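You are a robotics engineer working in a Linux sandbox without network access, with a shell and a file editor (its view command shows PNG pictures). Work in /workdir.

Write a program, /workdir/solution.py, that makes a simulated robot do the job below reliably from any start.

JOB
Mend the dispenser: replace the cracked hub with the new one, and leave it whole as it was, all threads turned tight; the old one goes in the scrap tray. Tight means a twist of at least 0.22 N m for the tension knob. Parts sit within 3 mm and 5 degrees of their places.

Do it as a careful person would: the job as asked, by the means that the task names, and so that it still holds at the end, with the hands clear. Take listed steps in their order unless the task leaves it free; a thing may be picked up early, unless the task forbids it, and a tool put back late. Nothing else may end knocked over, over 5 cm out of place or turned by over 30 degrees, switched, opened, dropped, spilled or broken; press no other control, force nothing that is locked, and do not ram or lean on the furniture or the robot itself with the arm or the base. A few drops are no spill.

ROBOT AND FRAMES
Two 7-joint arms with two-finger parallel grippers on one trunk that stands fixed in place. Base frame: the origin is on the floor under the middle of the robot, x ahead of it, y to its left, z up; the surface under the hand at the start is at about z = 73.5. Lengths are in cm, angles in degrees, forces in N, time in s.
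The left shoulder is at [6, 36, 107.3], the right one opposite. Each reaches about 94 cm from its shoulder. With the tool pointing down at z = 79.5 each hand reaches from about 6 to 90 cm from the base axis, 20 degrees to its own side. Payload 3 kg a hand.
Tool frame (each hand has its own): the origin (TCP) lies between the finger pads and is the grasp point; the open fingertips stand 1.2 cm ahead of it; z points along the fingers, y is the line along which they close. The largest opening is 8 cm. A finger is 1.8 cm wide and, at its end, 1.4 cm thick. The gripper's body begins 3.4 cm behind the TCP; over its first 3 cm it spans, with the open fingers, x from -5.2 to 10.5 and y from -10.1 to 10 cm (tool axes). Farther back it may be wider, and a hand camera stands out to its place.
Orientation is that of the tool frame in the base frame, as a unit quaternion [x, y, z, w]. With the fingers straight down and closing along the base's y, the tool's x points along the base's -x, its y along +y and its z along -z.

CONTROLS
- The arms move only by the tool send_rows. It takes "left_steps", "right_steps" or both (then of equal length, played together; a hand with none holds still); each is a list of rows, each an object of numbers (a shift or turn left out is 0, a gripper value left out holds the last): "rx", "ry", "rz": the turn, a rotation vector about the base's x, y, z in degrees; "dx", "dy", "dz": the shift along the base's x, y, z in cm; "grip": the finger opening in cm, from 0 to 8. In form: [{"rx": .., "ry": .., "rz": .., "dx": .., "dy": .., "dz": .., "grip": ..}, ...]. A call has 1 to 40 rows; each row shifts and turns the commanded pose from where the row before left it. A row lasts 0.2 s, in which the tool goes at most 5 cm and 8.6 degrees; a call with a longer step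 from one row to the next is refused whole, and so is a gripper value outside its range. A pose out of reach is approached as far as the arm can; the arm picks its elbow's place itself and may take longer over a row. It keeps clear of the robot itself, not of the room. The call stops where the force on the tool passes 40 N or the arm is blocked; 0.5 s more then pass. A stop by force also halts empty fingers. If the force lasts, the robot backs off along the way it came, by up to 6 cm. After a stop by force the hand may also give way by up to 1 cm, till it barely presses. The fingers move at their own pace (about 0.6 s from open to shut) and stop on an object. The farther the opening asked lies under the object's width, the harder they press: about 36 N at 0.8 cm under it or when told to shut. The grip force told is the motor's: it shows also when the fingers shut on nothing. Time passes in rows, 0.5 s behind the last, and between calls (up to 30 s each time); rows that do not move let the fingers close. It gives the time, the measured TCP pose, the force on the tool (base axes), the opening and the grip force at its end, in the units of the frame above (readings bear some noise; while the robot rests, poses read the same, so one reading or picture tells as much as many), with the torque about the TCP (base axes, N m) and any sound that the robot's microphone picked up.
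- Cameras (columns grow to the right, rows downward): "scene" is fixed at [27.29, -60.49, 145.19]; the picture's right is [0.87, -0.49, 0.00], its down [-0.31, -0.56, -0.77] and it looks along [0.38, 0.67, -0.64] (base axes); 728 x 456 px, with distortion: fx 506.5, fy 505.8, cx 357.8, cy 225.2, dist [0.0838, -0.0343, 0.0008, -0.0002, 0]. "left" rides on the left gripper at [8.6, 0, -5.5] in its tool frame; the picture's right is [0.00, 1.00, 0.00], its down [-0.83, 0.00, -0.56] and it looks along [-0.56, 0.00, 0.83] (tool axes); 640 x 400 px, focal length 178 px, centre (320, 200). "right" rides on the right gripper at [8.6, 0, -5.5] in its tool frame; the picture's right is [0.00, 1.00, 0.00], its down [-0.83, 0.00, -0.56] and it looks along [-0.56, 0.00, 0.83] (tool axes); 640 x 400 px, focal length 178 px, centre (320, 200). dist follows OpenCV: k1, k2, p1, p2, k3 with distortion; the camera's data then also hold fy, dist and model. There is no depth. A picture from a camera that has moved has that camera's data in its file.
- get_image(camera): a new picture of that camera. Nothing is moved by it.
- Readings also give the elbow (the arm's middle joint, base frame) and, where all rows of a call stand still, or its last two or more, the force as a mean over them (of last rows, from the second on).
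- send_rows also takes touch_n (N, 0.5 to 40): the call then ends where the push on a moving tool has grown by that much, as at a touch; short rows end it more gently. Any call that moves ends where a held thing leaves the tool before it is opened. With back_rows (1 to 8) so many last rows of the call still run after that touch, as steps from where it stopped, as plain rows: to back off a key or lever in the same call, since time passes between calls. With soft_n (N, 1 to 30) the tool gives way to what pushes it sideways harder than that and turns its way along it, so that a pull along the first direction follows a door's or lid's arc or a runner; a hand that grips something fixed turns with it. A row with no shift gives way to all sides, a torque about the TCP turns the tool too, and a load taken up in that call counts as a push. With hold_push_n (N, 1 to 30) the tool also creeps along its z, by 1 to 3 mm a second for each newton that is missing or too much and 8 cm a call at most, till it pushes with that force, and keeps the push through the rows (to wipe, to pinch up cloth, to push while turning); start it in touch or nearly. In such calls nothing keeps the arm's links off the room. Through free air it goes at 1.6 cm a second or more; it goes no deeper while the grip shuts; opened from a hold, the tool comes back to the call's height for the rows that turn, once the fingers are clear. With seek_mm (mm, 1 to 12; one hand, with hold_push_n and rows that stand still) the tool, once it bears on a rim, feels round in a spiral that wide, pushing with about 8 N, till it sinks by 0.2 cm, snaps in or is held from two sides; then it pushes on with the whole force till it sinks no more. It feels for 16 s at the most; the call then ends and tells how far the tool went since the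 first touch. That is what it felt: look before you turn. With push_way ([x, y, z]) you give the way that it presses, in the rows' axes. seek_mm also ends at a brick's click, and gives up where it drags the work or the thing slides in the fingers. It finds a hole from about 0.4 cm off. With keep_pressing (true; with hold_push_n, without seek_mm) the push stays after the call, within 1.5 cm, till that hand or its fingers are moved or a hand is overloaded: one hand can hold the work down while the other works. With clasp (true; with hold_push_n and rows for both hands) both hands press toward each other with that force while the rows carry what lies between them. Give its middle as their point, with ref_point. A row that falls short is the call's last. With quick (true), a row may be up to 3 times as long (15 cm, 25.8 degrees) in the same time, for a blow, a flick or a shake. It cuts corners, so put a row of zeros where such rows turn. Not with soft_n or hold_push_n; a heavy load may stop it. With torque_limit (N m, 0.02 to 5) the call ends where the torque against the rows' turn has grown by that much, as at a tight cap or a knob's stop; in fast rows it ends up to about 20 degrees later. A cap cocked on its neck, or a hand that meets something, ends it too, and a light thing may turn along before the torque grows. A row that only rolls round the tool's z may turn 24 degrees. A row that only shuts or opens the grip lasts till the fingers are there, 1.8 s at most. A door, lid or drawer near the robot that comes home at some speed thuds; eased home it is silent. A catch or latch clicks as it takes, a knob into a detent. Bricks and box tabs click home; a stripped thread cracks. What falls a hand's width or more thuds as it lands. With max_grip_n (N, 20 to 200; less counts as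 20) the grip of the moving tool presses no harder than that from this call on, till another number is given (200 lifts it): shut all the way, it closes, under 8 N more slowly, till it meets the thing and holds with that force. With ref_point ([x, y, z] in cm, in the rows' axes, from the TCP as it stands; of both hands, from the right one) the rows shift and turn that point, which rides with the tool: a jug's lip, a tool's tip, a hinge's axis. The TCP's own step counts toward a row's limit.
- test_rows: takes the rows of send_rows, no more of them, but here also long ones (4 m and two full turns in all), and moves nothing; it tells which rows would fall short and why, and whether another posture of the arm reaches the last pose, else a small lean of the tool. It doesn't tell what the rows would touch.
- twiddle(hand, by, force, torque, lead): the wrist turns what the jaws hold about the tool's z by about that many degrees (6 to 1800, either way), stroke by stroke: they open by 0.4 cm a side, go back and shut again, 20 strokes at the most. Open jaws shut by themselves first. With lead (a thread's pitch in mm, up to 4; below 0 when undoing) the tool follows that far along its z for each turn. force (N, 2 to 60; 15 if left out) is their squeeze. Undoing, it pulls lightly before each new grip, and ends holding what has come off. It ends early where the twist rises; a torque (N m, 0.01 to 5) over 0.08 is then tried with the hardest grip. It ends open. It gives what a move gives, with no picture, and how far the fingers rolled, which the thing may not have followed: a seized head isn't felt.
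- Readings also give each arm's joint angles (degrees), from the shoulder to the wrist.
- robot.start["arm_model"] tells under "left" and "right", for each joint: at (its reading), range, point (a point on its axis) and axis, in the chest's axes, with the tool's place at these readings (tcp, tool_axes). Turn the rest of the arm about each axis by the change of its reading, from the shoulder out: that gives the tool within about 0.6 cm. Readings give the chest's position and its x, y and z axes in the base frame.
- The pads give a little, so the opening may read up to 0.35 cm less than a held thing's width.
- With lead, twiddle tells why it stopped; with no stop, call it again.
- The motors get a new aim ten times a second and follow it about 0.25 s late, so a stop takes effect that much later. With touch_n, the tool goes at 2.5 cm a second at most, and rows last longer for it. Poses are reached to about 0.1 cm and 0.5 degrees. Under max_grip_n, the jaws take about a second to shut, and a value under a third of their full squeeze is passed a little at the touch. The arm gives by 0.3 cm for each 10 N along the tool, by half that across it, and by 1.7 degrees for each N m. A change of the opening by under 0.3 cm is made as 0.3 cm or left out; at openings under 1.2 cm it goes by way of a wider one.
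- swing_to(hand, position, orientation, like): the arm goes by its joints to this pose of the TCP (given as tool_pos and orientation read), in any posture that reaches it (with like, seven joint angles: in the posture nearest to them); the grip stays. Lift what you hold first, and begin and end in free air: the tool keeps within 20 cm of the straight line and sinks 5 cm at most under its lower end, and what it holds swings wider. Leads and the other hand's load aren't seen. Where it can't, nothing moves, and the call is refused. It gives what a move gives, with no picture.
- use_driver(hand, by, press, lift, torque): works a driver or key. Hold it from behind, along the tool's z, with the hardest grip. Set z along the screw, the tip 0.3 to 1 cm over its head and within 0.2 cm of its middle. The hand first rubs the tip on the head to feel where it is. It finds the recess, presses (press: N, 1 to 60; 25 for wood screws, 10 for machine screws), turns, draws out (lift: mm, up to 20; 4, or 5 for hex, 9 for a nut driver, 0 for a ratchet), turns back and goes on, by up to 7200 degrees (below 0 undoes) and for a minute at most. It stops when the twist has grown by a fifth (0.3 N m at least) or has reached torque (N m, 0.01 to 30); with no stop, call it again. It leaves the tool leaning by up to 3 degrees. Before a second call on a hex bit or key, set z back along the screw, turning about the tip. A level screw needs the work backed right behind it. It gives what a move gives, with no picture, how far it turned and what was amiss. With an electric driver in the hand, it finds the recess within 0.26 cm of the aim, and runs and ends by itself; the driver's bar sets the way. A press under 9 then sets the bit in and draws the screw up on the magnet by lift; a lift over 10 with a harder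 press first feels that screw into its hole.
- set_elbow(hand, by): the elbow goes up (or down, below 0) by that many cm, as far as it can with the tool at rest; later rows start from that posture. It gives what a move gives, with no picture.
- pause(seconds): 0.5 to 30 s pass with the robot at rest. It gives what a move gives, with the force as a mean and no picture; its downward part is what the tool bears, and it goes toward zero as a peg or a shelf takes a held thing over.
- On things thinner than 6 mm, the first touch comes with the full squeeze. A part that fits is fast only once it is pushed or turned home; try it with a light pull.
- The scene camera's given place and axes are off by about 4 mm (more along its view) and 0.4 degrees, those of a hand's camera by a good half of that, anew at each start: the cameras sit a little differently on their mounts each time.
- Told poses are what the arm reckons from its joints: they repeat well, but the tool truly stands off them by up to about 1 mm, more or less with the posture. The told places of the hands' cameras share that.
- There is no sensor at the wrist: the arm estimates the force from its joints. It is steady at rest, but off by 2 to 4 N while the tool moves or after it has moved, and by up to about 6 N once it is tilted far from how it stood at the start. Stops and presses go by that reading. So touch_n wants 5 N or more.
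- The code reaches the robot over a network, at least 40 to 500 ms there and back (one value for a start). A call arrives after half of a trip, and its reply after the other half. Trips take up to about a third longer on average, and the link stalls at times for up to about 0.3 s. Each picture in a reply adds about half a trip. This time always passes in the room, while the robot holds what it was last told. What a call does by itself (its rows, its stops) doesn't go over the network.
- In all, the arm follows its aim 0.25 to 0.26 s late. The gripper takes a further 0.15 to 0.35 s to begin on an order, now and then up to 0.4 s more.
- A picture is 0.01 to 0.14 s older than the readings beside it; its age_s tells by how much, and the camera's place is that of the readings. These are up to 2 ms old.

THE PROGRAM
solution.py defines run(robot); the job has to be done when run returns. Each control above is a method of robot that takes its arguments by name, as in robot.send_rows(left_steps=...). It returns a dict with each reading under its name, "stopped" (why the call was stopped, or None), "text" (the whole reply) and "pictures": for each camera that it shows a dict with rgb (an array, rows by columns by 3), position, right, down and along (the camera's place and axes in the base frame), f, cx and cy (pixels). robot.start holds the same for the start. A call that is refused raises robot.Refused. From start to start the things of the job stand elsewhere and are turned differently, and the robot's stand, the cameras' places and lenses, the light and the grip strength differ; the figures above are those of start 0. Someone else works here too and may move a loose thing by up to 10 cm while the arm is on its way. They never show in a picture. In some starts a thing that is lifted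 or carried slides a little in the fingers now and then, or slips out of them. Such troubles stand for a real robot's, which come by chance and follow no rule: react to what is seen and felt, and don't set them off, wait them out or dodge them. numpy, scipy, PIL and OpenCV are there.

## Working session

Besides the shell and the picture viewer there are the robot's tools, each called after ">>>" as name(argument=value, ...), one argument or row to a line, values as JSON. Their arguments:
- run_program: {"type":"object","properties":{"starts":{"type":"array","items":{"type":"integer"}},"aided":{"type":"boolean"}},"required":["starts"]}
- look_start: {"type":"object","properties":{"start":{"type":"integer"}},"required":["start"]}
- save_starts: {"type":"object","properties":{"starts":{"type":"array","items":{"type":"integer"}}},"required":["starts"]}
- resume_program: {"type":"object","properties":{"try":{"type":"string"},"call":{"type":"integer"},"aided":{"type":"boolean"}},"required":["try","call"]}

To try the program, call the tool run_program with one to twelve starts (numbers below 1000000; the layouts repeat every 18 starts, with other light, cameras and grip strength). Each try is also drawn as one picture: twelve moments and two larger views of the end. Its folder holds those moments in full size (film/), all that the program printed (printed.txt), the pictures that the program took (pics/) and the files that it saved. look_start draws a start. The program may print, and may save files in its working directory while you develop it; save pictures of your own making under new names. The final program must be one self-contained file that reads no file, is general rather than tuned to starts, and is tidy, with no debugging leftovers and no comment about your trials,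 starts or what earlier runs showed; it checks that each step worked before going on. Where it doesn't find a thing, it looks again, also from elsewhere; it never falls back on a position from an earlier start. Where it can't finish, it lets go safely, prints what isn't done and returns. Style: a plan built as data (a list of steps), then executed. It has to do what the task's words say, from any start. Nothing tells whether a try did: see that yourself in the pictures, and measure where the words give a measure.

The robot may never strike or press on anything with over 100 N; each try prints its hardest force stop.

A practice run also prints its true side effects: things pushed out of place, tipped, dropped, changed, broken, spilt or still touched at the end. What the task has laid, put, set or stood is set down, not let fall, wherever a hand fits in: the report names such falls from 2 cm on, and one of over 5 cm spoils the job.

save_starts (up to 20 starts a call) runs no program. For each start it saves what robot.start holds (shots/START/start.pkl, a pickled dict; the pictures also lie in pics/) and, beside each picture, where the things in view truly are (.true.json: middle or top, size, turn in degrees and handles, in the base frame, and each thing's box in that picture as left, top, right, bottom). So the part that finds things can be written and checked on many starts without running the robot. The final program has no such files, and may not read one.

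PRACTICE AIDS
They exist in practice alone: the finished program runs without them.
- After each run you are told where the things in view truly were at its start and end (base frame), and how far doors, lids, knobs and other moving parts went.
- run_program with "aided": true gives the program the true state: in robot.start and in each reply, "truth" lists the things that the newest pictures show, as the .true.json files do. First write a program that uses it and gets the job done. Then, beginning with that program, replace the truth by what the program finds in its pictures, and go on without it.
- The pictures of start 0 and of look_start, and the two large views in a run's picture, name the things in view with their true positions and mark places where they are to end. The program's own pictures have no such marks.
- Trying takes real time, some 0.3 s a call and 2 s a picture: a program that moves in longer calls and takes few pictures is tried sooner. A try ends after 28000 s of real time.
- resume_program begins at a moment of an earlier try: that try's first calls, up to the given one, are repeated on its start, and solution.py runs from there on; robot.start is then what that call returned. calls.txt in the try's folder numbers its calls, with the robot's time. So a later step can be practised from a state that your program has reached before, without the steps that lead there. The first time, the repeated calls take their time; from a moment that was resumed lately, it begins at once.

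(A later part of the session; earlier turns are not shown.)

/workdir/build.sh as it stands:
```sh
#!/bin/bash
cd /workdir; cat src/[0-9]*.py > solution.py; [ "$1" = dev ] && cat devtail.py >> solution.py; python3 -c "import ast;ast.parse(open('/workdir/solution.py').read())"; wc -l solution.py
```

```bash
cd /workdir; cat src/60_bench.py src/70_planner.py
```

```text
# ---------------------------------------------------------------- what is known of the table

class Bench:
    """The hands and the things, kept up to date from pictures."""

    def __init__(self, robot):
        self.robot = robot
        self.hands = [Hand(robot, side) for side in ("left", "right")]
        self.things = make_things()
        self.mounts = {camera: np.zeros(6) for camera in ("scene", "left", "right")}
        self.rod_azimuth = None
        self.leaflet, self.foot, self.tray, self.scrap, self.roll, self.plug, self.knob = (
            self.things[name] for name in ("leaflet", "foot", "tray", "cracked hub", "roll", "plug", "knob"))

    def partner(self, hand):
        return next(other for other in self.hands if other is not hand)

    def view(self, camera, picture=None):
        picture = picture or self.robot.get_image(camera=camera)["pictures"][camera]
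        spheres, fingers = [], np.zeros((0, 4))
        for hand in self.hands:
            if hand.side == camera:
                hand.take_pose_from(picture)
                hand.check_hold()
                fingers = hand.pose.place(finger_spheres(hand.width))
            else:
                spheres.append(hand.spheres())
        self.restack()
        return View(picture, camera, np.vstack(spheres), self.mounts[camera], fingers)

    def all_views(self):
        return [self.view(camera) for camera in self.mounts]

    def seated(self, part):
        """A copy of a part at its place on the rod."""
        return part.at(self.foot.point(part.seat), np.eye(3)).on("rod")

    def restack(self):
        """Let the parts follow what bears them."""
        for part in self.things.values():
            if part.place == "rod" and self.foot.position is not None:
                part.position = self.foot.point(part.seat)
        if self.plug.place == "roll" and self.roll.position is not None:
            self.plug.adopt(Pose(self.roll.point(Plug.IN_ROLL), self.roll.axes))

    def bearer(self, thing):
        """The roll for the plug that sits in it, else the thing itself."""
        return self.roll if thing.place == "roll" else thing

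    def face(self, thing):
        """What shows the pose of a thing best: for the upright roll, the plug that covers it."""
        return self.plug if thing is self.roll and self.plug.place == "roll" and thing.tilt < 45 else thing

    def others(self, *things):
        """Every thing of known pose but these."""
        names = {t.name for t in things}
        return [t for t in self.things.values()
                if t.position is not None and self.bearer(t).place != "lost" and not names & {t.name, self.bearer(t).name}]

    def stack(self):
        return [self.foot] + [t for t in self.things.values() if self.bearer(t).place == "rod"]

    def shows(self, thing, views):
        """Whether the views show a thing right at its pose; None if they can't tell."""
        score, weight = match(thing, views, self.others(thing))
        return score > 0.35 if weight > 0.15 else None

    def confirm(self, thing, views, play=2.0, blur=0.0):
        """Whether the views show a resting thing about where it is believed to be; None if they can't tell.

        If they do, its pose is refined, unless they put it off by less than their blur (cm).
        """
        others = self.others(thing)
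        if match(thing, views, others)[1] < 0.15:
            return None
        fitted = settle(thing, views, others, play)
        if match(fitted, views, others)[0] < 0.4:
            return False
        if np.linalg.norm(fitted.middle - thing.middle) >= blur:
            thing.adopt(fitted)
            self.restack()
        return True

    def locate(self, thing, views):
        """A copy of a thing where the views show it, be that on the rod, in the tray or on the table, or None."""
        if thing is self.leaflet:
            return find_leaflet(thing, views)
        others = self.others(thing, *(self.stack() if thing is self.foot else []))
        if not isinstance(thing, Part):
            return find(thing.on("table"), views, others)
        if self.foot.position is not None and self.shows(self.seated(thing), views):
            return self.seated(thing)
        if thing is self.scrap:
            found = find(thing.on("tray"), views, others)
            if found is not None and self.tray.holds(found.middle):
                return found
        return find(thing.on("table"), views, others)

    def search(self, thing, views, reach=np.inf):
        """Look for a thing within reach of where it was; returns whether it was found."""
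        found = self.locate(thing, views)
        if found is None or thing.position is not None and np.linalg.norm(found.middle - thing.middle) > reach:
            return False
        thing.adopt(found)
        thing.place, thing.inspected = found.place, False
        self.restack()
        if thing is self.roll:
            self.check_plug(views)
        return True

    def check_plug(self, views):
        """See whether the plug sits in the roll, and at which end."""
        roll, plug, before = self.roll, self.plug, self.plug.place
        if before not in ("roll", "lost"):
            return
        plug.place = "roll"
        others = self.others(roll)
        ends = [settle(end, views, others) for end in [roll] + [roll.reversed()] * (roll.tilt > 10)]
        caps = [Thing(plug.name, "black", [Roll.CAP]).at(end.position, end.axes) for end in ends]
        scores, weights = np.array([match(cap, views, others) for cap in caps]).T
        if scores.max() > 0.35 or weights.min() < 0.15 and before == "roll":
            roll.adopt(ends[np.argmax(scores)])
        else:
            plug.place = "lost"
        self.restack()

    def review(self, views):
        """Follow up the things on the table that are no longer where they were; returns those that moved."""
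        moved = []
        for thing in self.others(self.leaflet):
            if thing.place != "table":
                continue
            score, weight = match(thing, views, self.others(thing))
            before = thing.middle
            if weight > 0.3 and score < 0.45 and not self.confirm(thing, views, blur=0.6):
                self.search(thing, views, 14)
            if np.linalg.norm(thing.middle - before) > 1.5:
                print(f"The {thing.name} has been moved.")
                moved.append(thing)
        return moved

    def measure_load(self, hand, view):
        """Find how the part sits in the jaws now; returns whether that has changed much.

        The cracked hub needs no exact aim and shows too poorly in the hand's shadow.
        """
        part, face, before = hand.load, self.face(hand.load), hand.grasp
        if part is self.scrap:
            return False
        fitted, share = fit_held(face, view, hand.pose)
        if share > 0.4:
            part.adopt(fitted.pose.outer(face.pose.inner(part.pose)))
            self.restack()
            hand.grasp = hand.pose.inner(part.pose)
        elif face is not part and self.shows(face, [view]) is False:
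            face.place = "lost"
            return True
        shift = np.linalg.norm(hand.grasp.position - before.position)
        return shift > 0.5 or angle_between(hand.grasp.axes[:, 2], before.axes[:, 2]) > 3

    def can_twiddle(self, held):
        """Whether the knob, held at that pose in the tool frame, would turn true with the wrist."""
        off = held.position + held.axes[:, 2] * self.knob.fitting.height
        return angle_between(held.axes[:, 2], -UP) < 4 and np.hypot(off[0], off[1]) < 0.22 and abs(off[2]) < 0.6


# ---------------------------------------------------------------- planning moves

Pick = namedtuple("Pick", "cost hand grasp pose q_hover onward q_onward")
Put = namedtuple("Put", "cost route spot")

BACK = 6.0


def squeeze(gap, least, ample):
    """A cost that is 0 with ample room, 1 with the least that will do, and infinite below that."""
    return np.where(gap < least, np.inf, ramp(-gap, -ample, -least) ** 2)


def gap(spheres, things):
    """The least room between each set of spheres (..., count, 4) and the things."""
    gaps = [(t.distance(spheres[..., :3]) - spheres[..., 3]).min(-1) for t in things]
    return np.min(gaps, 0) if gaps else np.full(spheres.shape[:-2], 99.0)


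def headroom(spheres):
    return (spheres[..., 2] - spheres[..., 3]).min(-1) - TABLE


def lean_towards(thing, azimuth):
    return np.degrees(np.arctan2(thing.axis @ heading(azimuth), thing.axis[2]))


def grasp_pose(part, grasp, azimuth):
    """The tool's pose for a grasp, lifted where the hand would else meet the table."""
    axes = tool_axes(azimuth, grasp.angle - lean_towards(part, azimuth))
    pose = Pose(part.point(grasp.height) - axes[:, 2] * grasp.ahead, axes)
    return pose.shifted(UP * max(0, 0.17 - headroom(pose.place(hand_spheres(8)))))


def grasp_angle(held):
    """The angle between the fingers and the axis of a part that is held at a pose in the tool frame."""
    return np.degrees(np.arctan2(held.axes[0, 2], -held.axes[2, 2]))


def holding_pose(held, target, azimuth):
    """The tool's pose that brings a part, held at a pose in the tool frame, to the target."""
    axes = tool_axes(azimuth, grasp_angle(held) - lean_towards(target, azimuth))
    axes = turn_between(axes @ held.axes[:, 2], target.axis) @ axes
    return Pose(target.position - axes @ held.position, axes)


def grasp_azimuths(part):
    """The azimuths at which level jaws close square to the part's axis."""
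    return bearing(part.axis) + np.array([0, 180]) if 10 < part.tilt < 170 else np.arange(-180, 180, 15)


def grasp_options(part, fitting):
    """Pairs of a grasp and an azimuth from which to take the part."""
    if fitting:
        return [(part.fitting, azimuth) for azimuth in grasp_azimuths(part)]
    waists = [(part.fitting.height, part.fitting.width)] if part.tilt < 10 else part.waists
    options = [(Grasp(wrapped(tilt + lean_towards(part, azimuth)), height, 0.2, width), azimuth)
               for azimuth in grasp_azimuths(part) for tilt in (-34, -18, 0, 18, 34, 46, 56) for height, width in waists]
    return [option for option in options if grasp_pose(part, *option).position[2] < part.point(option[0].height)[2] + 0.9]


class Planner:
    """Finds ways for one hand, and for the part that it is to move, among the things as they are known."""

    # The least room that will do, the room that is ample, and the leeway given once a part is held.
    ROOMS = np.array([
        (3, 25, 2.5),  # degrees from a joint to its end
        (32, 60, 4),  # bend of the elbow
        (3.5, 9, 0.7),  # from the arm to the rest of the robot
        (1, 6, 0.5),  # from the arm to things and the table
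        (0.8, 4, 0.4),  # from the hand to things
        (0, 1e-3, 0.25),  # from the hand to the table and to the things that it has to come near
        (0.8, 2, 0.4),  # from the held part to things
    ])

    def __init__(self, bench, hand, part=None, ignored=()):
        self.bench, self.hand, self.arm, self.part = bench, hand, hand.arm, part
        self.own = [t for t in bench.things.values() if bench.bearer(t) is part]
        self.things = bench.others(*self.own, *ignored)
        self.stack = [t for t in bench.stack() if t in self.things]
        other = bench.partner(hand)
        body = other.arm.body(other.rest[1])
        self.robot = np.vstack([self.arm.column(), other.arm.column(), body[0], other.arm.bulk(body, Pose.stack(other.rest[:1]))[0, -4:]])
        self.least = self.ROOMS[:, 0].copy()
        if hand.load is not None:
            now = self.rooms(hand.q[None], Pose.stack([hand.pose]))[:3, 0]
            self.least -= self.ROOMS[:, 2]
            self.least[:3] = np.minimum(self.least[:3], now - 0.2)

    def rooms(self, q, poses, opening=8.0, load=None, tight=()):
        """The room of each kind in ROOMS that postures leave."""
        body, hand = self.arm.body(q), poses.place(hand_spheres(opening))
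        bulk = self.arm.bulk(body, poses)[:, :, None]
        loose = [t for t in self.things if t not in tight]
        return np.array([
            self.arm.slack(q), q[:, 3],
            (np.linalg.norm(bulk[..., :3] - self.robot[:, :3], axis=-1) - bulk[..., 3] - self.robot[:, 3]).min((1, 2)),
            np.minimum(gap(body, self.things), headroom(body)),
            gap(hand, loose), np.minimum(gap(hand, tight), headroom(hand)),
            gap(hand, []) if load is None else gap(poses.place(load), loose)])

    def strain(self, q, poses, **carrying):
        """The cost of postures: of their lack of room, and of their likeness to those that have failed."""
        cost = squeeze(self.rooms(q, poses, **carrying), self.least[:, None], self.ROOMS[:, 1:2]).sum(0)
        for pose in self.hand.shunned:
            shift, angle = poses.distance_to(pose)
            cost += 1.5 * ramp(-shift, -12, -4) * ramp(-angle, -50, -15)
        return cost

    def follow(self, q, route, leaving=False, **carrying):
        """The postures at the end of routes that are followed by rows, and the worst strain on the way.

        With leaving, the first leg rises from where the hand already is, and may lack room.
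        """
        q, cost = np.array(np.broadcast_to(q, (len(route[0].position), 7))), np.zeros(len(route[0].position))
        for leg, (start, end) in enumerate(zip(route, route[1:])):
            for poses in start.steps_to(end, 2.5, 10):
                live = np.isfinite(cost)
                if live.any():
                    before = q[live]
                    q[live], miss = self.arm.solve(before, poses[live], 2)
                    jump = np.abs(q[live] - before).max(1)
                    strain = np.minimum(self.strain(q[live], poses[live], **carrying), 3 if leaving and leg == 0 else np.inf)
                    cost[live] = np.maximum(cost[live], strain + squeeze(-miss, -0.3, -0.1) + squeeze(-jump, -25, -14))
        return q, cost

    def postures(self, poses, **carrying):
        """Comfortable postures for poses, and their strain."""
        q, miss = self.arm.solve(np.tile(self.hand.home, (len(poses.position), 1)), poses, 26, 0.3)
        return q, self.strain(q, poses, **carrying) + squeeze(-miss, -0.3, -0.1)

    def best_pose(self, poses, dislike=None):
        """The best of some poses, with the posture in which to come down to it, or None."""
        poses = Pose.stack(poses)
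        q, cost = self.postures(poses)
        q_hover, way = self.follow(q, [poses, poses.raised_to(HOVER)])
        cost = np.maximum(cost, way) + (dislike(self.arm.body(q)) if dislike else 0)
        best = np.argmin(cost)
        return (poses[best], q_hover[best]) if np.isfinite(cost[best]) else None

    def can_swing(self, start, end):
        q = np.linspace(start, end, 30)
        poses = self.arm.pose(q)
        spheres = np.concatenate([self.arm.body(q), poses.place(hand_spheres(8))], 1)
        return min(gap(spheres, self.things).min(), headroom(spheres).min()) > 2.5

    def load_shape(self, held):
        """Spheres in the tool frame that cover the part, with the plug if that rides in it."""
        return np.vstack([held.outer(self.part.pose.inner(t.pose)).place(t.spheres()) for t in self.own])

    def off_side(self, azimuths):
        """Side grasps at the rod keep to one azimuth, so that what is left of the camera's errors cancels."""
        if self.part.fitting.angle < 30 or self.bench.rod_azimuth is None:
            return 0.0
        return 0.006 * np.minimum(np.abs(wrapped(azimuths - self.bench.rod_azimuth)), 60)

    def approaches(self, options, onward, tight):
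        """Of some pairs of a grasp and an azimuth, those that can be reached and then shifted onward; the best first."""
        poses = Pose.stack([grasp_pose(self.part, *option) for option in options])
        opening = min(8, max(grasp.width for grasp, _ in options) + 3.5)
        q, cost = self.postures(poses, opening=opening, tight=self.own + tight)
        live = np.flatnonzero(np.isfinite(cost))
        if not live.size:
            return []
        poses, q, cost = poses[live], q[live], cost[live]
        near = poses.backed(BACK)
        q_hover, way_in = self.follow(q, [poses, near, near.raised_to(HOVER)], opening=opening, tight=self.own + tight)
        q_onward, way_out = self.follow(q, [poses, poses.shifted(onward)], opening=opening, tight=tight)
        cost = np.max([cost, way_in, way_out], 0) + 0.1 * np.abs(q - self.hand.home).mean(1) / 30
        if self.part.place == "rod":
            cost += self.off_side(np.array([options[k][1] for k in live]))
        if options[0][0] != self.part.fitting:
            cost += 0.3 * (1 + poses.axes[:, 2, 2])
        return [Pick(cost[k], self.hand, options[live[k]][0], poses[k], q_hover[k], poses[k].shifted(onward), q_onward[k])
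                for k in np.argsort(cost)[:np.isfinite(cost).sum()]]

    def picks(self, fitting):
        """The best few ways to take the part and lift it, for each kind of grasp; the best first."""
        part, picks = self.part, []
        lift = UP * (ROD_TIP + 2 - part.seat if part.place == "rod" else 5)
        tight = self.stack if self.bench.foot.floor(part.middle) > TABLE else []
        for pick in self.approaches(grasp_options(part, fitting), lift, tight):
            if sum(np.allclose(pick.grasp, other.grasp, atol=0.3) for other in picks) < (3 if fitting else 1):
                picks.append(pick)
        return picks

    def drags(self):
        """Ways to pinch the part from any side and draw it over the table to where it lies freer; the best first."""
        part = self.part
        shifts = np.array([8 * heading(a) for a in range(0, 360, 20)])
        shape = part.pose.place(part.spheres())
        room = sum(np.minimum(gap(shape + np.pad(shifts * share, ((0, 0), (0, 1)))[:, None], self.things), 12 * share) / share
                   for share in (0.2, 0.5, 1))
        options = [(Grasp(tilt + lean_towards(part, azimuth), part.height / 2, 0.2, 2 * part.radius), azimuth)
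                   for azimuth in range(-180, 180, 15) for tilt in (-18, 0, 18, 34, 46)]
        return self.approaches(options, shifts[np.argmax(room)], self.things)

    def put_on_rod(self, q, start, held, width):
        """The best way from a pose to the part's seat: past a look at the foot, over the tip and down."""
        foot, part = self.bench.foot, self.part
        seat = self.bench.seated(part)
        azimuths = start.azimuth + np.arange(-150, 151, 15)
        ends = Pose.stack([holding_pose(held, seat, azimuth) for azimuth in azimuths])
        over = ends.shifted(UP * (ROD_TIP + 2 - part.seat))
        sight = over
        if part.fitting.angle > 30:
            sight = Pose.stack([Pose(at_height(foot.position - 14 * heading(a), TABLE + 15), tool_axes(a, 48)) for a in azimuths])
        starts = Pose.stack([start] * len(azimuths))
        best = None
        high = Pose(sight.raised_to(over.position[0, 2]).position, over.axes)
        extra = 0.002 * np.abs(azimuths - start.azimuth) + self.off_side(azimuths)
        for level in (sight.position[0, 2], over.position[0, 2]):
            route = [starts, starts.raised_to(level), sight.raised_to(level), sight, high, over]
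            put = self.finish(q, route, ends, self.stack, held, width, extra)
            if put and (best is None or put.cost + 0.3 < best.cost):
                best = put._replace(spot=seat)
        return best

    def put_down(self, q, start, held, width, spots, floor=TABLE, tight=()):
        """The best way from a pose to set the part down, as upright as can be, on one of the spots (point, cost)."""
        part = self.part
        leans = {side * lean: abs(lean - part.nearest_rest(lean)) / 60 + np.sqrt(part.nearest_rest(lean)) / 3
                 for lean in part.leans for side in (1, -1) if -45 < wrapped(grasp_angle(held) - side * lean) < 85}
        options = [(part.resting(spot, lean, azimuth, floor), azimuth, cost + extra + 0.002 * abs(azimuth - start.azimuth))
                   for spot, cost in spots for lean, extra in leans.items() for azimuth in start.azimuth + np.arange(-150, 151, 30)]
        if not options:
            return None
        ends = Pose.stack([holding_pose(held, target, azimuth) for target, azimuth, _ in options])
        extra = np.array([cost + self.lies_awkwardly(target) for target, _, cost in options])
        keep = np.argsort(extra + self.postures(ends, opening=width, tight=tight)[1])[:40]
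        ends, starts, best = ends[keep], Pose.stack([start] * len(keep)), None
        for rise in (5, ROD_TIP + 2):
            above = ends.shifted(UP * rise)
            level = np.maximum(above.position[:, 2], start.position[2])
            route = [starts, starts.raised_to(level), above.raised_to(level), ends.shifted(UP * 5)]
            put = self.finish(q, route, ends, tight, held, width, extra[keep])
            if put and (best is None or put.cost + 0.3 < best.cost):
                best = put._replace(spot=options[keep[put.spot]][0])
        return best

    def lies_awkwardly(self, target):
        """A part that has to be laid down is the harder to stand up later, the more its top points away from the arm."""
        away = unit(at_height(target.position - self.arm.shoulder, 0))
        return (target.nearest_rest(target.tilt) > 0) * (1 + target.axis @ away)

    def finish(self, q, route, ends, tight, held, width, extra):
        """The best of some routes, each continued down to its end pose and away from there with open jaws."""
        load, away = self.load_shape(held), ends.backed(BACK)
        q, carry = self.follow(q, route, self.hand.load is not None, opening=width, load=load)
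        q, lower = self.follow(q, [route[-1], ends], opening=width, load=load, tight=tight)
        q, leave = self.follow(q, [ends, away, away.raised_to(HOVER)], opening=min(8, width + 2), tight=tight)
        cost = np.max([carry, lower, leave], 0) + extra
        best = np.argmin(cost)
        return Put(cost[best], [poses[best] for poses in route[1:] + [ends]], best) if np.isfinite(cost[best]) else None

    def free_spots(self, spots, cost, lanes, fitting):
        """The best of some spots, with their costs, for the part to stand free and for this hand to take it again."""
        part = self.part
        columns = np.array([[0, 0, z, part.radius] for z in (1, part.height)]) + np.pad(spots, ((0, 0), (0, 1)))[:, None]
        cost = cost + 2 * squeeze(gap(columns, self.things), 3, 13) + np.linalg.norm((spots - part.middle)[:, :2], axis=1) / 60
        for lane in lanes:
            room = np.linalg.norm(columns[:, :, None, :3] - lane[:, :3], axis=3) - lane[:, 3] - part.radius
            cost += 3 * ramp(-room.min((1, 2)), -5, -1)
        grasp, found = part.fitting if fitting else part.fitting._replace(angle=0), []
        order = np.argsort(cost)[:np.isfinite(cost).sum()]
        while len(order) and (len(found) < 8 or found[0][1] > cost[order[0]] + 0.3):
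            batch, order = order[:50], order[50:]
            poses = Pose.stack([grasp_pose(part.resting(spots[k]), grasp, a) for k in batch for a in range(-180, 180, 30)])
            q, strain = self.postures(poses)
            strain = np.maximum(strain, self.follow(q, [poses, poses.backed(BACK)])[1])
            total = cost[batch] + np.sort(strain.reshape(len(batch), -1))[:, :2].mean(1)
            found = sorted(found + [f for f in zip(spots[batch], total) if np.isfinite(f[1])], key=lambda f: f[1])
        return found[:8]
```

```bash
cd /workdir; cat src/80_job.py
```

```text
# ---------------------------------------------------------------- doing the job

class Job:
    """The skills that the steps of the plan call. Each raises Trouble where its check fails."""

    # Offsets from the rod, ahead of and beside the hand, at which a bore is tried in turn.
    AIMS = [heading(a) * r - [0.13, 0, 0] for r, a in [(0, 0)] + [(r, a) for r in (0.17, 0.32) for a in (180, 0, 90, 270)]]
    PITCH, TWIST = 0.15, 0.25

    def __init__(self, robot):
        self.bench = Bench(robot)
        self.first_views = [self.bench.view(*item) for item in robot.start["pictures"].items()]
        self.main, self.helper = self.bench.hands
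        self.spots, self.lanes, self.detours = None, {}, defaultdict(list)
        self.knob_tight = True
        for hand in self.bench.hands:
            hand.rest = self.resting_place(hand) or hand.rest

    # ---- getting about with an empty hand

    def resting_place(self, hand):
        """A pose at the side, where the arm hides least and its camera looks over the table."""
        sign = np.sign(hand.arm.shoulder[1])
        eye = next(v.eye for v in self.first_views if v.camera == "scene")
        rays = unit(np.array([[x, y, TABLE] for x in range(45, 90, 8) for y in range(-30, 50, 8)]) - eye)

        def hiding(bodies):
            to = bodies[..., :3] - eye
            return 3 * ((to ** 2).sum(-1)[..., None] - (to @ rays.T) ** 2 < bodies[..., 3:] ** 2).any(1).mean(1)

        poses = [Pose([x, sign * y, HOVER + z], tool_axes(sign * 120, -15)) for x in (38, 48) for y in (56, 62) for z in (0, 10)]
        return Planner(self.bench, hand).best_pose(poses, hiding)

    def withdraw(self, hand):
        if hand.pose.position[2] < HOVER - 1:
            away, hand.clear = hand.aim.backed(0 if hand.clear else BACK), True
            hand.move(away, away.raised_to(HOVER))
        hand.clear = True

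    def travel(self, hand, pose, q):
        """Swing to a pose high over the table, arriving in the posture q."""
        self.withdraw(hand)
        planner = Planner(self.bench, hand)
        for level in HOVER + np.array([-1, 8, 16]):
            ends = Pose.stack([hand.pose, pose]).raised_to(level)
            start, end = hand.arm.solve(np.array([hand.q, q]), ends, 8)[0]
            if planner.can_swing(start, end):
                if level > hand.pose.position[2] + 1:
                    hand.move(hand.aim.raised_to(level))
                hand.swing(ends[1], end)
                if level > pose.position[2] + 1:
                    hand.move(pose)
                return
        hand.fail(pose, "has no free way")

    def park(self, hand):
        if not hand.parked:
            self.travel(hand, *hand.rest)
            hand.parked = True

    def visit(self, hand, poses):
        """Go to the best of some poses; returns whether there was one."""
        self.park(self.bench.partner(hand))
        best = Planner(self.bench, hand).best_pose(poses)
        if best:
            self.travel(hand, best[0].raised_to(HOVER), best[1])
            if best[0].position[2] < HOVER:
                hand.move(best[0])
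        return bool(best)

    def recover(self):
        """Open the empty hands and lift them clear."""
        for hand in self.bench.hands:
            if hand.load is None and not hand.parked:
                hand.grip(8)
                self.withdraw(hand)

    # ---- looking

    def glance(self, hand):
        """Views from a hand and from the scene camera; stops the step if something has been moved."""
        views = [self.bench.view(hand.side), self.bench.view("scene")]
        if self.bench.review(views):
            raise Trouble("things are no longer where the move was planned for")
        return views[0]

    def look_for(self, thing):
        """Find a thing, from more and more points of view."""
        bench = self.bench
        if bench.search(thing, bench.all_views()):
            return
        points = np.array([(58, 20), (58, -15), (72, 5), (58, 45), (58, -40), (72, 30), (72, -22), (42, 0)], float)
        if thing.position is not None:
            points = points[np.argsort(np.linalg.norm(points - thing.position[:2], axis=1))]
        for x, y in points:
            hand = min(bench.hands, key=lambda h: abs(h.arm.shoulder[1] - y) - 30 * (not h.parked))
            if all(h.load is None for h in bench.hands):
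                self.visit(hand, [Pose([x, y, HOVER + 2], tool_axes(a, 20)) for a in range(-180, 180, 30)])
            if bench.search(thing, [bench.view(hand.side), bench.view("scene")]):
                return
        thing.mirages.clear()
        raise Trouble(f"the {thing.name} is nowhere to be seen")

    def inspect(self, part):
        """Look closely at a part from two sides, to be sure how it lies."""
        bench, views = self.bench, []
        for side in (60, -60):
            for height, hand in product((14, 24), (self.main, self.helper)):
                out = bearing(part.middle - hand.arm.shoulder)
                poses = [Pose(at_height(part.middle, TABLE + height) - heading(a) * tilt / 5, tool_axes(a, tilt))
                         for a in out + side + np.array([-30, 0, 30]) for tilt in (-15, 0, 15, 30)]
                if self.visit(hand, poses):
                    views.append(bench.view(hand.side))
                    break
        if not views or not bench.search(part, views, 14):
            part.place = "lost"
            part.mirages.append(part.middle)
            raise Trouble(f"the {part.name} is not where it seemed to be")
        part.inspected = True
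        part.mirages.clear()

    def survey(self):
        """Find everything, and choose the hand that works at the dispenser."""
        bench = self.bench
        for thing in (bench.leaflet, bench.foot, bench.tray, bench.things["new hub"]):
            if thing.position is None and not bench.search(thing, self.first_views):
                self.look_for(thing)
        self.main, self.helper = sorted(bench.hands, key=lambda h: np.linalg.norm(h.arm.shoulder - bench.foot.position))
        spots = np.array([[x, y, TABLE] for x in range(44, 84, 3) for y in range(-40, 54, 3)], float)
        rims = spots[:, None, None] + np.array([[r * heading(a) for a in (90, 180, 270)] for r in (6, 12, 18)])
        wood = np.max([v.sample(v.like("wood"), v.project(rims)) * v.inside(v.project(rims)) for v in self.first_views], 0)
        near_edge = wood.min(2) < 0.5
        self.spots = spots[~near_edge[:, 0]], 0.25 * near_edge[~near_edge[:, 0]].sum(1)

    def calibrate(self):
        """Look at the dispenser from several sides, to learn how the cameras sit on their mounts."""
        bench, hand, views = self.bench, self.main, []
        foot, hub, knob = bench.foot, bench.things["new hub"], bench.knob
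        out = bearing(foot.position - hand.arm.shoulder)
        for side, tilt, back, height in ((180, 0, 0, 33), (90, 0, 0, 26), (270, 0, 0, 26), (50, 67, 9, 11), (-50, 67, 9, 11)):
            poses = [Pose(foot.position + UP * height - heading(a) * back, tool_axes(a, tilt))
                     for a in out + side + np.array([-20, -10, 0, 10, 20])]
            if self.visit(hand, poses):
                views.append(bench.view(hand.side))
                if bench.review(views[-1:]):
                    raise Trouble("things were moved while the cameras were being checked")
        knob.axes = settle(knob, views, bench.others(knob), 1.0).axes
        stack = [bench.things[name] for name in ("foot", "plug", "grip", "knob")]
        bench.mounts[hand.side] = fit_mount([stack, [hub]], views, bench.others(), 1.0)
        if not bench.confirm(foot, views, 1.0):
            self.look_for(foot)
            raise Trouble("the views do not agree on where the dispenser stands")
        bench.confirm(bench.tray, views, 1.0)
        hub.inspected = bool(bench.confirm(hub, views, 1.0)) and hub.tilt < 10
        bench.mounts["scene"] = fit_mount([stack, [hub], [bench.tray]], [bench.view("scene")], bench.others(), 0.15)
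        for name, part, ignored in (("rod", bench.scrap, bench.stack()[1:]), (hub.name, hub, [])):
            planner = Planner(bench, hand, part, ignored)
            for pick in (planner.picks(True) or planner.picks(False))[:1]:
                self.keep_free(name, pick.pose)

    # ---- choosing a way

    def keep_free(self, name, pose):
        """Note the room that a hand needs to come to something, so that nothing is put there."""
        self.lanes[name] = np.vstack([pose.backed(by).place(hand_spheres(8)) for by in (0, 7, 14)])

    def spots_for(self, part, hand):
        """Spots on the table that the hand reaches, and from which the part can go on to where it belongs."""
        bench, scrap = self.bench, part is self.bench.scrap
        taker = min(bench.hands, key=lambda h: np.linalg.norm(h.arm.shoulder - bench.tray.position)) if scrap else self.main
        lanes = [lane for name, lane in self.lanes.items() if name != part.name]
        spots, cost = self.spots
        if hand is not taker:
            cost = cost + 2 * squeeze(-np.linalg.norm((spots - hand.arm.shoulder)[:, :2], axis=1), -86, -68)
        for stop in self.detours[part.name]:
            cost = cost + 1.5 * ramp(-np.linalg.norm(spots - stop, axis=1), -16, -8)
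        return Planner(bench, taker, part).free_spots(spots, cost, lanes, not scrap)

    def plan_put(self, hand, part, place, q, start, held, width, spots=None):
        tray, planner = self.bench.tray, Planner(self.bench, hand, part)
        if place == "rod":
            able = hand is self.main and (part is not self.bench.knob or self.bench.can_twiddle(held))
            return planner.put_on_rod(q, start, held, width) if able else None
        if place == "tray":
            return planner.put_down(q, start, held, width, [(tray.position, 0)], TABLE + Tray.FLOOR, [tray])
        return planner.put_down(q, start, held, width, spots or self.spots_for(part, hand))

    def choose(self, part, goal):
        """The best pick, if any, and where it leads: straight to the goal, or else to a better spot on the table."""
        best = np.inf, None, None
        for place in dict.fromkeys([goal, "table"]):
            detour = 2.0 * (place != goal) * (1 + len(self.detours[part.name]))
            if place == "rod" and part.tilt > 10 or best[0] < detour + 0.3:
                continue
            fitting = "rod" in (place, part.place)
            for hand in [self.main] if fitting else [self.main, self.helper]:
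                picks = Planner(self.bench, hand, part).picks(fitting)
                spots = self.spots_for(part, hand) if picks and place == "table" else None
                for pick in picks:
                    cost = pick.cost + detour + 0.7 * (hand is self.helper)
                    if cost + 0.5 > best[0]:
                        break
                    held = pick.pose.inner(part.pose)
                    put = self.plan_put(hand, part, place, pick.q_onward, pick.onward, held, pick.grasp.width, spots)
                    if put and cost + put.cost < best[0]:
                        best = cost + put.cost, pick, place
        return best[1:]

    # ---- taking

    def reach(self, part, pick):
        """Bring the open jaws around a part, aiming by what the hand sees on its way."""
        bench, hand = self.bench, pick.hand
        anchor = bench.foot if part.place == "rod" else part
        planned, lean = anchor.middle, part.axis

        def aim(view):
            if bench.confirm(anchor, [view]) is False:
                anchor.place = "lost"
            if anchor.place == "lost" or np.linalg.norm(anchor.middle - planned) > 2:
                raise Trouble(f"the {anchor.name} is not where it was")
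            veer = bearing(part.axis) - bearing(lean) if 10 < part.tilt < 170 else 0
            return grasp_pose(part, pick.grasp, pick.pose.azimuth + veer)

        self.park(bench.partner(hand))
        self.travel(hand, pick.pose.backed(BACK).raised_to(HOVER), pick.q_hover)
        hand.move(aim(self.glance(hand)).backed(BACK), grip=pick.grasp.width + 3.5)
        pose = aim(bench.view(hand.side))
        hand.clear = False
        hand.move(pose.backed(1.5), step=0.5, touch_n=9)
        hand.move(pose, step=0.25, touch_n=7)
        if np.linalg.norm(hand.pose.position - pose.position) > 0.4:
            hand.fail(pose, f"met something on its way to the {part.name}")

    def take(self, part, pick):
        hand, on_rod = pick.hand, part.place == "rod"
        self.reach(part, pick)
        if on_rod and part.fitting.angle > 30:
            self.bench.rod_azimuth = pick.pose.azimuth
        try:
            hand.hold(part, pick.grasp.width)
        except Trouble:
            part.place = "lost"
            raise
        self.lanes.pop(part.name, None)
        if on_rod and part is self.bench.knob:
            self.unscrew(hand, part)

    def drag_clear(self, part):
        """Draw a part that can't be taken where it lies away from its neighbours."""
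        hands = self.bench.hands if part.place == "table" else []
        pick = min((p for hand in hands for p in Planner(self.bench, hand, part).drags()), key=lambda p: p.cost, default=None)
        if pick is None:
            part.place = "lost"
            raise Trouble(f"no way was found to move the {part.name}")
        self.reach(part, pick)
        hand, shift, part.place = pick.hand, pick.onward.position - pick.pose.position, "lost"
        hand.grip(0)
        hand.move(hand.aim.shifted(shift + UP * 0.3), step=0.5, touch_n=12)
        part.position = part.position + shift
        self.recover()

    def unscrew(self, hand, knob):
        """Take the knob off its thread; the hand ends holding it over the rod.

        While the knob is stiff the hand bears down on it, or the free foot would turn along.
        """
        hand.load, knob.place, self.knob_tight, wrist = None, "rod", False, hand.q[6]
        stiff = True
        for _ in range(6):
            if stiff:
                hand.grip(0)
                hand.press_and_turn(-48, 4)
            text = hand.twiddle(-1000, self.TWIST, -10 * self.PITCH)["text"]
            stiff = "rose to the torque" in text
            if "come off" in text:
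                knob.adopt(Pose(hand.pose.position - UP * knob.fitting.height, np.eye(3)))
                hand.hold(knob, knob.fitting.width)
                self.lift(hand)
                return hand.roll_to(wrist)
        knob.place = "lost"
        raise Trouble("the knob does not come off its thread")

    def lift(self, hand):
        """Raise the held part straight up, off the rod or off the table."""
        part, foot = hand.load, self.bench.foot
        if np.linalg.norm((part.position - foot.position)[:2]) < 2:
            rise = TABLE + ROD_TIP + 2 - part.position[2]
            if rise > 0.3 and hand.move(hand.aim.shifted(UP * rise), step=0.5, touch_n=14):
                raise Trouble(f"the {part.name} sticks on the rod")
        elif part.position[2] < TABLE + 4.5:
            hand.move(hand.aim.shifted(UP * 5), step=1)

    # ---- putting

    def check_load(self, hand, view):
        if self.bench.measure_load(hand, view):
            raise Trouble(f"the {hand.load.name} has slid in the jaws")

    def lower(self, hand, pose, drag=1):
        """Lower the held part towards a pose until it rests on something; returns how far above the pose."""
        for force in (6, 9):
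            if hand.pose.position[2] < pose.position[2] + 0.9 or not hand.move(pose.shifted(UP * 0.7), step=0.5, touch_n=force + drag):
                if not hand.move(pose.shifted(-UP * 2.5), step=0.15, touch_n=force):
                    raise Trouble(f"the {hand.load.name} finds nothing to rest on")
            if hand.pose.position[2] < pose.position[2] + 0.3:
                break
        return hand.pose.position[2] - pose.position[2]

    def let_go(self, hand, place):
        hand.release(place)
        hand.move(hand.aim.backed(BACK), step=1.2)
        hand.clear = True

    def set_down(self, hand, put, place):
        """Bring the held part down on the table or in the tray."""
        bench, part = self.bench, hand.load
        hand.move(*put.route[:-1], step=2)
        self.check_load(hand, self.glance(hand))
        pose = holding_pose(hand.grasp, put.spot, put.route[-1].azimuth)
        if self.lower(hand, pose) > 1.3:
            hand.fail(pose, f"found something in the way of the {part.name}")
        self.let_go(hand, place)
        part.adopt(part.resting(part.middle, part.nearest_rest(put.spot.tilt), bearing(part.axis), bench.tray.floor(part.middle)))
        if bench.confirm(part, [bench.view(hand.side)]) is False or (place == "tray") != bench.tray.holds(part.middle):
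            part.place = "lost"
            raise Trouble(f"the {part.name} did not stay where it was put")
        if place == "table":
            part.inspected = put.spot.tilt < 12
            self.keep_free(part.name, pose)

    def over_tip(self, hand, put):
        """Carry the held part past a look at the foot to just over the rod."""
        bench, foot = self.bench, self.bench.foot
        planned = foot.position
        hand.move(*put.route[:-3], step=2)
        view = self.glance(hand)
        if bench.confirm(foot, [view], 1.0, 0.5 * (hand.load.fitting.angle > 30)) is False:
            foot.place = "lost"
        if foot.place == "lost" or np.linalg.norm(foot.position - planned) > 2:
            raise Trouble("the foot of the dispenser is not where it was")
        self.check_load(hand, view)
        hand.move(put.route[-3], self.pose_on_rod(hand, put, ROD_TIP + 2), step=2)
        self.check_load(hand, self.glance(hand))

    def pose_on_rod(self, hand, put, level, aim=np.zeros(3)):
        """The tool's pose that has the held part around the rod at that level, or off it by an aim."""
        azimuth = put.route[-1].azimuth
        target = hand.load.at(self.bench.foot.point(level) + turn(UP * np.radians(azimuth)) @ aim, np.eye(3))
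        return holding_pose(hand.grasp, target, azimuth)

    def plug_rides_up(self, hand):
        """Whether the rod has missed the bore of the loose plug and is lifting it out of the roll."""
        view, plug = self.bench.view(hand.side), self.bench.plug
        fitted, share = fit_held(plug, view, hand.pose)
        return share < 0.4 or fitted.position[2] > plug.position[2] + 0.3 or angle_between(fitted.axis, plug.axis) > 4

    def enters(self, hand, put, mouth, aim):
        """Feel the bore of the held part over the tip of the rod; returns whether that has gone in."""
        plugged = self.bench.face(hand.load) is not hand.load
        for depth in (1.2, 2.2, 3.4)[:3 if plugged else 1]:
            if hand.move(self.pose_on_rod(hand, put, mouth - depth, aim), step=0.15, touch_n=6) or plugged and self.plug_rides_up(hand):
                return False
        return True

    def thread(self, hand, put):
        """Bring the held part over the tip of the rod and down to its seat."""
        bench, part = self.bench, hand.load
        mouth = ROD_TIP - Plug.IN_ROLL * (bench.face(part) is not part)
        self.over_tip(hand, put)
        for aim in [np.zeros(3)] if part is bench.knob else self.AIMS:
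            if hand.move(self.pose_on_rod(hand, put, mouth + 0.8, aim), step=0.4, touch_n=7):
                raise Trouble(f"the {part.name} met the rod too soon")
            self.check_load(hand, bench.view(hand.side))
            hand.move(self.pose_on_rod(hand, put, mouth + 0.5, aim), step=0.3)
            if part is bench.knob:
                self.lower(hand, self.pose_on_rod(hand, put, mouth, aim))
                return self.screw_on(hand, part)
            if self.enters(hand, put, mouth, aim):
                break
            hand.move(hand.aim.shifted(UP * (TABLE + mouth + 0.8 - part.position[2])), step=0.5)
        else:
            raise Trouble(f"the {part.name} does not go over the tip of the rod")
        above = self.lower(hand, self.pose_on_rod(hand, put, part.seat), 7)
        if above > 0.45:
            raise Trouble(f"the {part.name} stops {above:.1f} cm above its seat")
        self.let_go(hand, "rod")
        part.axes = np.eye(3)
        if part.fitting.angle > 30:
            bench.rod_azimuth = put.route[-1].azimuth
        view = bench.view(hand.side)
        bench.confirm(bench.foot, [view], 0.5)
        if bench.shows(bench.face(part), [view]) is False:
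            part.place = "lost"
            raise Trouble(f"the {part.name} is not to be seen on its seat")

    def screw_on(self, hand, knob):
        """Twiddle the knob, which rests on the tip, until the twist has risen; then bear down and turn it home."""
        hand.load, knob.place, knob.axes = None, "lost", np.eye(3)
        turned, home = 0.0, False
        while not home and turned < 5000:
            reply = hand.twiddle(900, self.TWIST, 10 * self.PITCH)
            turned += max(reply["fingers rolled"], 400)
            if "rose to the torque" in reply["text"]:
                hand.grip(0)
                home = hand.press_and_turn(18, 1.5, torque_limit=2 * self.TWIST) or reply["fingers rolled"] < 10
        hand.grip(7)
        hand.move(hand.aim.backed(BACK), step=1.2)
        hand.clear = True
        if not home:
            raise Trouble("the knob does not come tight")
        knob.place = "rod"
        if abs(self.knob_level(hand) - knob.seat) > 0.4:
            raise Trouble("the knob is fast, but not down on the grip")
        self.knob_tight = True

    def knob_level(self, hand):
        """The height of the knob over the table, as seen from the side."""
        bench = self.bench
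        self.visit(hand, [Pose(bench.foot.point(19) - heading(a) * 13, tool_axes(a, 67)) for a in range(-180, 180, 20)])
        view = bench.view(hand.side)
        fitted, share = fit(bench.knob, [view], bench.others(bench.knob), (0.03, 0.03, 1, 0, 0, 0), 1.2)
        return fitted.position[2] - TABLE if share > 0.3 else np.inf

    def move_on(self, name, goal):
        """Take a part one move nearer to its goal; returns whether it is there."""
        bench = self.bench
        part = bench.things[name]
        for thing in bench.things.values():
            if thing.place == "lost" and thing in (bench.foot, part):
                self.look_for(thing)
            elif thing.place == "lost":
                bench.search(thing, bench.all_views())
        if bench.bearer(part).place == goal and (part is not bench.knob or goal == "table" or self.knob_tight):
            return True
        hand, place = next((h for h in bench.hands if h.load is part), None), goal
        if hand is None:
            if part.place == "table" and not part.inspected:
                self.inspect(part)
                return False
            pick, place = self.choose(part, goal)
            if pick is None:
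                self.drag_clear(part)
                return False
            hand = pick.hand
            self.take(part, pick)
        self.lift(hand)
        bench.measure_load(hand, bench.view(hand.side))
        for place in dict.fromkeys([place, "table"]):
            put = self.plan_put(hand, part, place, hand.q, hand.aim, hand.grasp, hand.width)
            if put:
                self.thread(hand, put) if place == "rod" else self.set_down(hand, put, place)
                self.detours[name] += [part.position] * (place != goal)
                return place == goal
        raise Trouble(f"no way was found to put the {part.name} down")

    def empty_hands(self):
        return all(self.move_on(hand.load.name, "table") for hand in self.bench.hands if hand.load is not None)

    def stand_back(self):
        for hand in sorted(self.bench.hands, key=lambda h: h.pose.position[2]):
            if hand.load is None:
                self.park(hand)
```

```bash
cd /workdir; cat src/90_run.py devtail.py; cat lg.sh ed.py
```

```text
# ---------------------------------------------------------------- the plan

Step = namedtuple("Step", "text skill arguments", defaults=[()])

PLAN = [
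    Step("find the things on the table", Job.survey),
    Step("check the cameras", Job.calibrate),
    Step("undo the knob and put it aside", Job.move_on, ("knob", "table")),
    Step("lift off the grip", Job.move_on, ("grip", "table")),
    Step("lift off the roll with its plug", Job.move_on, ("roll", "table")),
    Step("put the cracked hub in the scrap tray", Job.move_on, ("cracked hub", "tray")),
    Step("fit the new hub", Job.move_on, ("new hub", "rod")),
    Step("fit the roll", Job.move_on, ("roll", "rod")),
    Step("fit the plug", Job.move_on, ("plug", "rod")),
    Step("fit the grip", Job.move_on, ("grip", "rod")),
    Step("screw the knob on tight", Job.move_on, ("knob", "rod")),
]
ENDING = [
    Step("lift the empty hands clear", Job.recover),
    Step("put down what is still held", Job.empty_hands),
    Step("take the hands away", Job.stand_back),
]
TRIES = 20


def carry_out(job, step):
    """Try a step until it is done; a skill returns False where it needs another go."""
    troubled = False
    for _ in range(TRIES):
        try:
            if troubled:
                job.recover()
            troubled = False
            if step.skill(job, *step.arguments) is not False:
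                print(f"Done: {step.text}.")
                return True
        except (Trouble, ValueError, ArithmeticError, LookupError) as trouble:
            print(f"While trying to {step.text}: {trouble}.")
            troubled = True
    return False


def run(robot):
    job = Job(robot)
    left = list(PLAN)
    while left and carry_out(job, left[0]):
        left.pop(0)
    left += [step for step in ENDING if not carry_out(job, step)]
    if left:
        print("Not done: " + "; ".join(step.text for step in left) + ".")


# ======== DEV ONLY
import pickle, sys, time, traceback
class Rec:
    def __init__(s, robot):
        s._r = robot; s.start = robot.start; s.Refused = robot.Refused; s.log = [('start', {}, robot.start)]; s.truth = {}; s.n = 0; s.spent = {}
    def __getattr__(s, name):
        def f(**kw):
            t0 = time.time(); r = getattr(s._r, name)(**kw); s.n += 1; s.spent[name] = s.spent.get(name, 0) + time.time() - t0
            keep = dict(r)
            if name == 'get_image':
                p = dict(r['pictures'][kw['camera']]); p['rgb'] = cv2.imencode('.png', p['rgb'])[1]; keep['pictures'] = {kw['camera']: p}
                s.truth = {t['name']: t for t in r.get('truth', [])}
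            s.log.append((name, kw, keep))
            if name != 'get_image':
                h = s.h = kw.get('hand') or ('left' if 'left_steps' in kw else 'right' if 'right_steps' in kw else s.h)
                ex = ' / '.join(l for l in r['text'].split('\n') if not l.startswith(('left_', 'right_', 'chest', 'time_s', 'left j', 'right j')))
                o = {k: v for k, v in kw.items() if not k.endswith('steps') and k not in ('hand', 'position', 'orientation', 'like', 'force')}
                ex = ex.replace('the force on the tool changed by as much as was asked; the commanded pose now lies on', 'TOUCH')
                dlog(f"#{s.n} t{r['time_s']:.0f} {name} {h[0]} {len(kw.get(h + '_steps', []))} {o} -> {r[h + '_tool_pos']} F{r[h + '_wrist_force']} Mz{r[h+'_moment'][2]} w{r[h + '_gripper_width']} {ex[:260]}")
            return r
        return f
DLOG = []
def dlog(*a): DLOG.append(' '.join(str(x) for x in a))
_print = print
def print(*a):
    if not str(a[0]).startswith('Done'): _print(*a)
    dlog('>>>', *a)
    if sys.exc_info()[0] not in (None, Trouble): dlog(traceback.format_exc())
TN = {'foot': 'dispenser foot', 'new hub': 'hub', 'roll': 'green film roll', 'plug': 'black roll plug', 'grip': 'dispenser grip', 'knob': 'tension knob', 'cracked hub': 'cracked hub', 'tray': 'scrap tray'}
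def versus(rec, t):
    x = rec.truth.get(TN.get(t.name))
    m = t.point(9.8) if t.name == 'foot' else t.middle
    return f"{t.name} {m.round(2)} tilt {t.tilt:.1f}" + (f" err {(m - x['centre']).round(2)} ttilt {x.get('tilt')}" if x and 'centre' in x else '')
def wrap(cls, name, note):
    f = getattr(cls, name)
    def g(self, *a, **k):
        t = time.process_time(); r = f(self, *a, **k); n = note(self, r, *a, **k)
        if n: dlog(f'   {name} [{time.process_time() - t:.1f}s]', n)
        return r
    setattr(cls, name, g)
wrap(Bench, 'confirm', lambda b, r, t, v, *a, **k: f'#{b.robot.n} {r} m{np.round(match(t, v, b.others(t)), 2)} ' + versus(b.robot, t))
wrap(Bench, 'search', lambda b, r, t, v, *a, **k: f'#{b.robot.n} {r} {t.place} plug:{b.plug.place} ' + (versus(b.robot, t) if r else t.name))
wrap(Bench, 'shows', lambda b, r, t, v: f'#{b.robot.n} {t.name} {r} m{np.round(match(t, v, b.others(t)), 2)}')
wrap(Job, 'knob_level', lambda j, r, h: f'{r:.2f}')
wrap(Job, 'plug_rides_up', lambda j, r, h: f'{r}')
wrap(Bench, 'measure_load', lambda b, r, h, v: f'#{b.robot.n} {r} in hand {h.grasp.position.round(2)} axis {np.degrees([np.arctan2(h.grasp.axes[0,2],-h.grasp.axes[2,2]),h.grasp.axes[1,2]]).round(1)} ' + versus(b.robot, b.face(h.load)))
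wrap(Job, 'choose', lambda j, r, p, g: 'NONE' if r[0] is None else f'{p.name}->{r[1]} {r[0].hand.side} cost {r[0].cost:.2f} az {r[0].pose.azimuth:.0f} angle {r[0].grasp.angle:.0f}')
wrap(Job, 'plan_put', lambda j, r, h, p, g, *a: h.load is not None and f'{p.name}->{g} ' + (f'cost {r.cost:.2f} az {r.route[-1].azimuth:.0f} spot {r.spot.middle.round(1)} tilt {r.spot.tilt:.0f}' if r else 'none'))
wrap(Job, 'inspect', lambda j, r, p: 'done')
wrap(Job, 'lower', lambda j, r, *a: f'{r:.2f}')
_fm = fit_mount
def fit_mount(g, v, *a):
    m = _fm(g, v, *a); dlog('MOUNT', v[0].camera, np.r_[m[:3], np.degrees(m[3:])].round(3).tolist()); return m
_run = run
def run(robot):
    rec = Rec(robot); t = time.time()
    try: _run(rec)
    except Exception: print(traceback.format_exc())
    finally:
        dlog({k: round(v) for k, v in rec.spent.items()}, 'real', round(time.time() - t), 'cpu', round(time.process_time()))
        open('dev.txt', 'w').write('\n'.join(DLOG)); pickle.dump(rec.log, open('log.pkl', 'wb'))
#!/bin/bash
# lg.sh run from-pattern count [skip]
f=runs/$1/dev.txt; n=$(grep -n -- "$2" $f | head -1 | cut -d: -f1)
tail -n +$n $f | grep -v "swing_to\|foot \[\|   shows" | sed 's/Mz\S* //; s/send_rows //; s/ the row.s line.*//; s/; the commanded.*//; s/\[0\.[0-9]s\] //; s/ \+/ /g; s/^#\([0-9]*\) t[0-9]* /\1 /; s/ {} -> / /; s/touch_n/t/' | cut -c1-150 | tail -n +${4:-1} | head -$3
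def sub(f,*pairs):
    f='/workdir/'+f; s=open(f).read()
    for a,b in pairs:
        assert s.count(a)==1,(f,a,s.count(a)); s=s.replace(a,b)
    open(f,'w').write(s)
def cut(f,a,b,new):
    f='/workdir/'+f; s=open(f).read(); i=s.index(a); j=s.index(b,i) if b else len(s)
    open(f,'w').write(s[:i]+new+s[j:])
```

```bash
cd /workdir; ./build.sh dev; cat inject.py >> solution.py; tail -3 solution.py; ls runs | tail -5
```

```text
2010 solution.py
Job.lift = lift
SEED, COUNT, WHICH = 0, 2, ['new hub', 'roll', 'grip', 'knob']
SWING = {'new hub': (85, 110), 'roll': (15, 70), 'knob': (20, 80)}
021_start16
021_start3
021_start4
021_start7
021_start9
```

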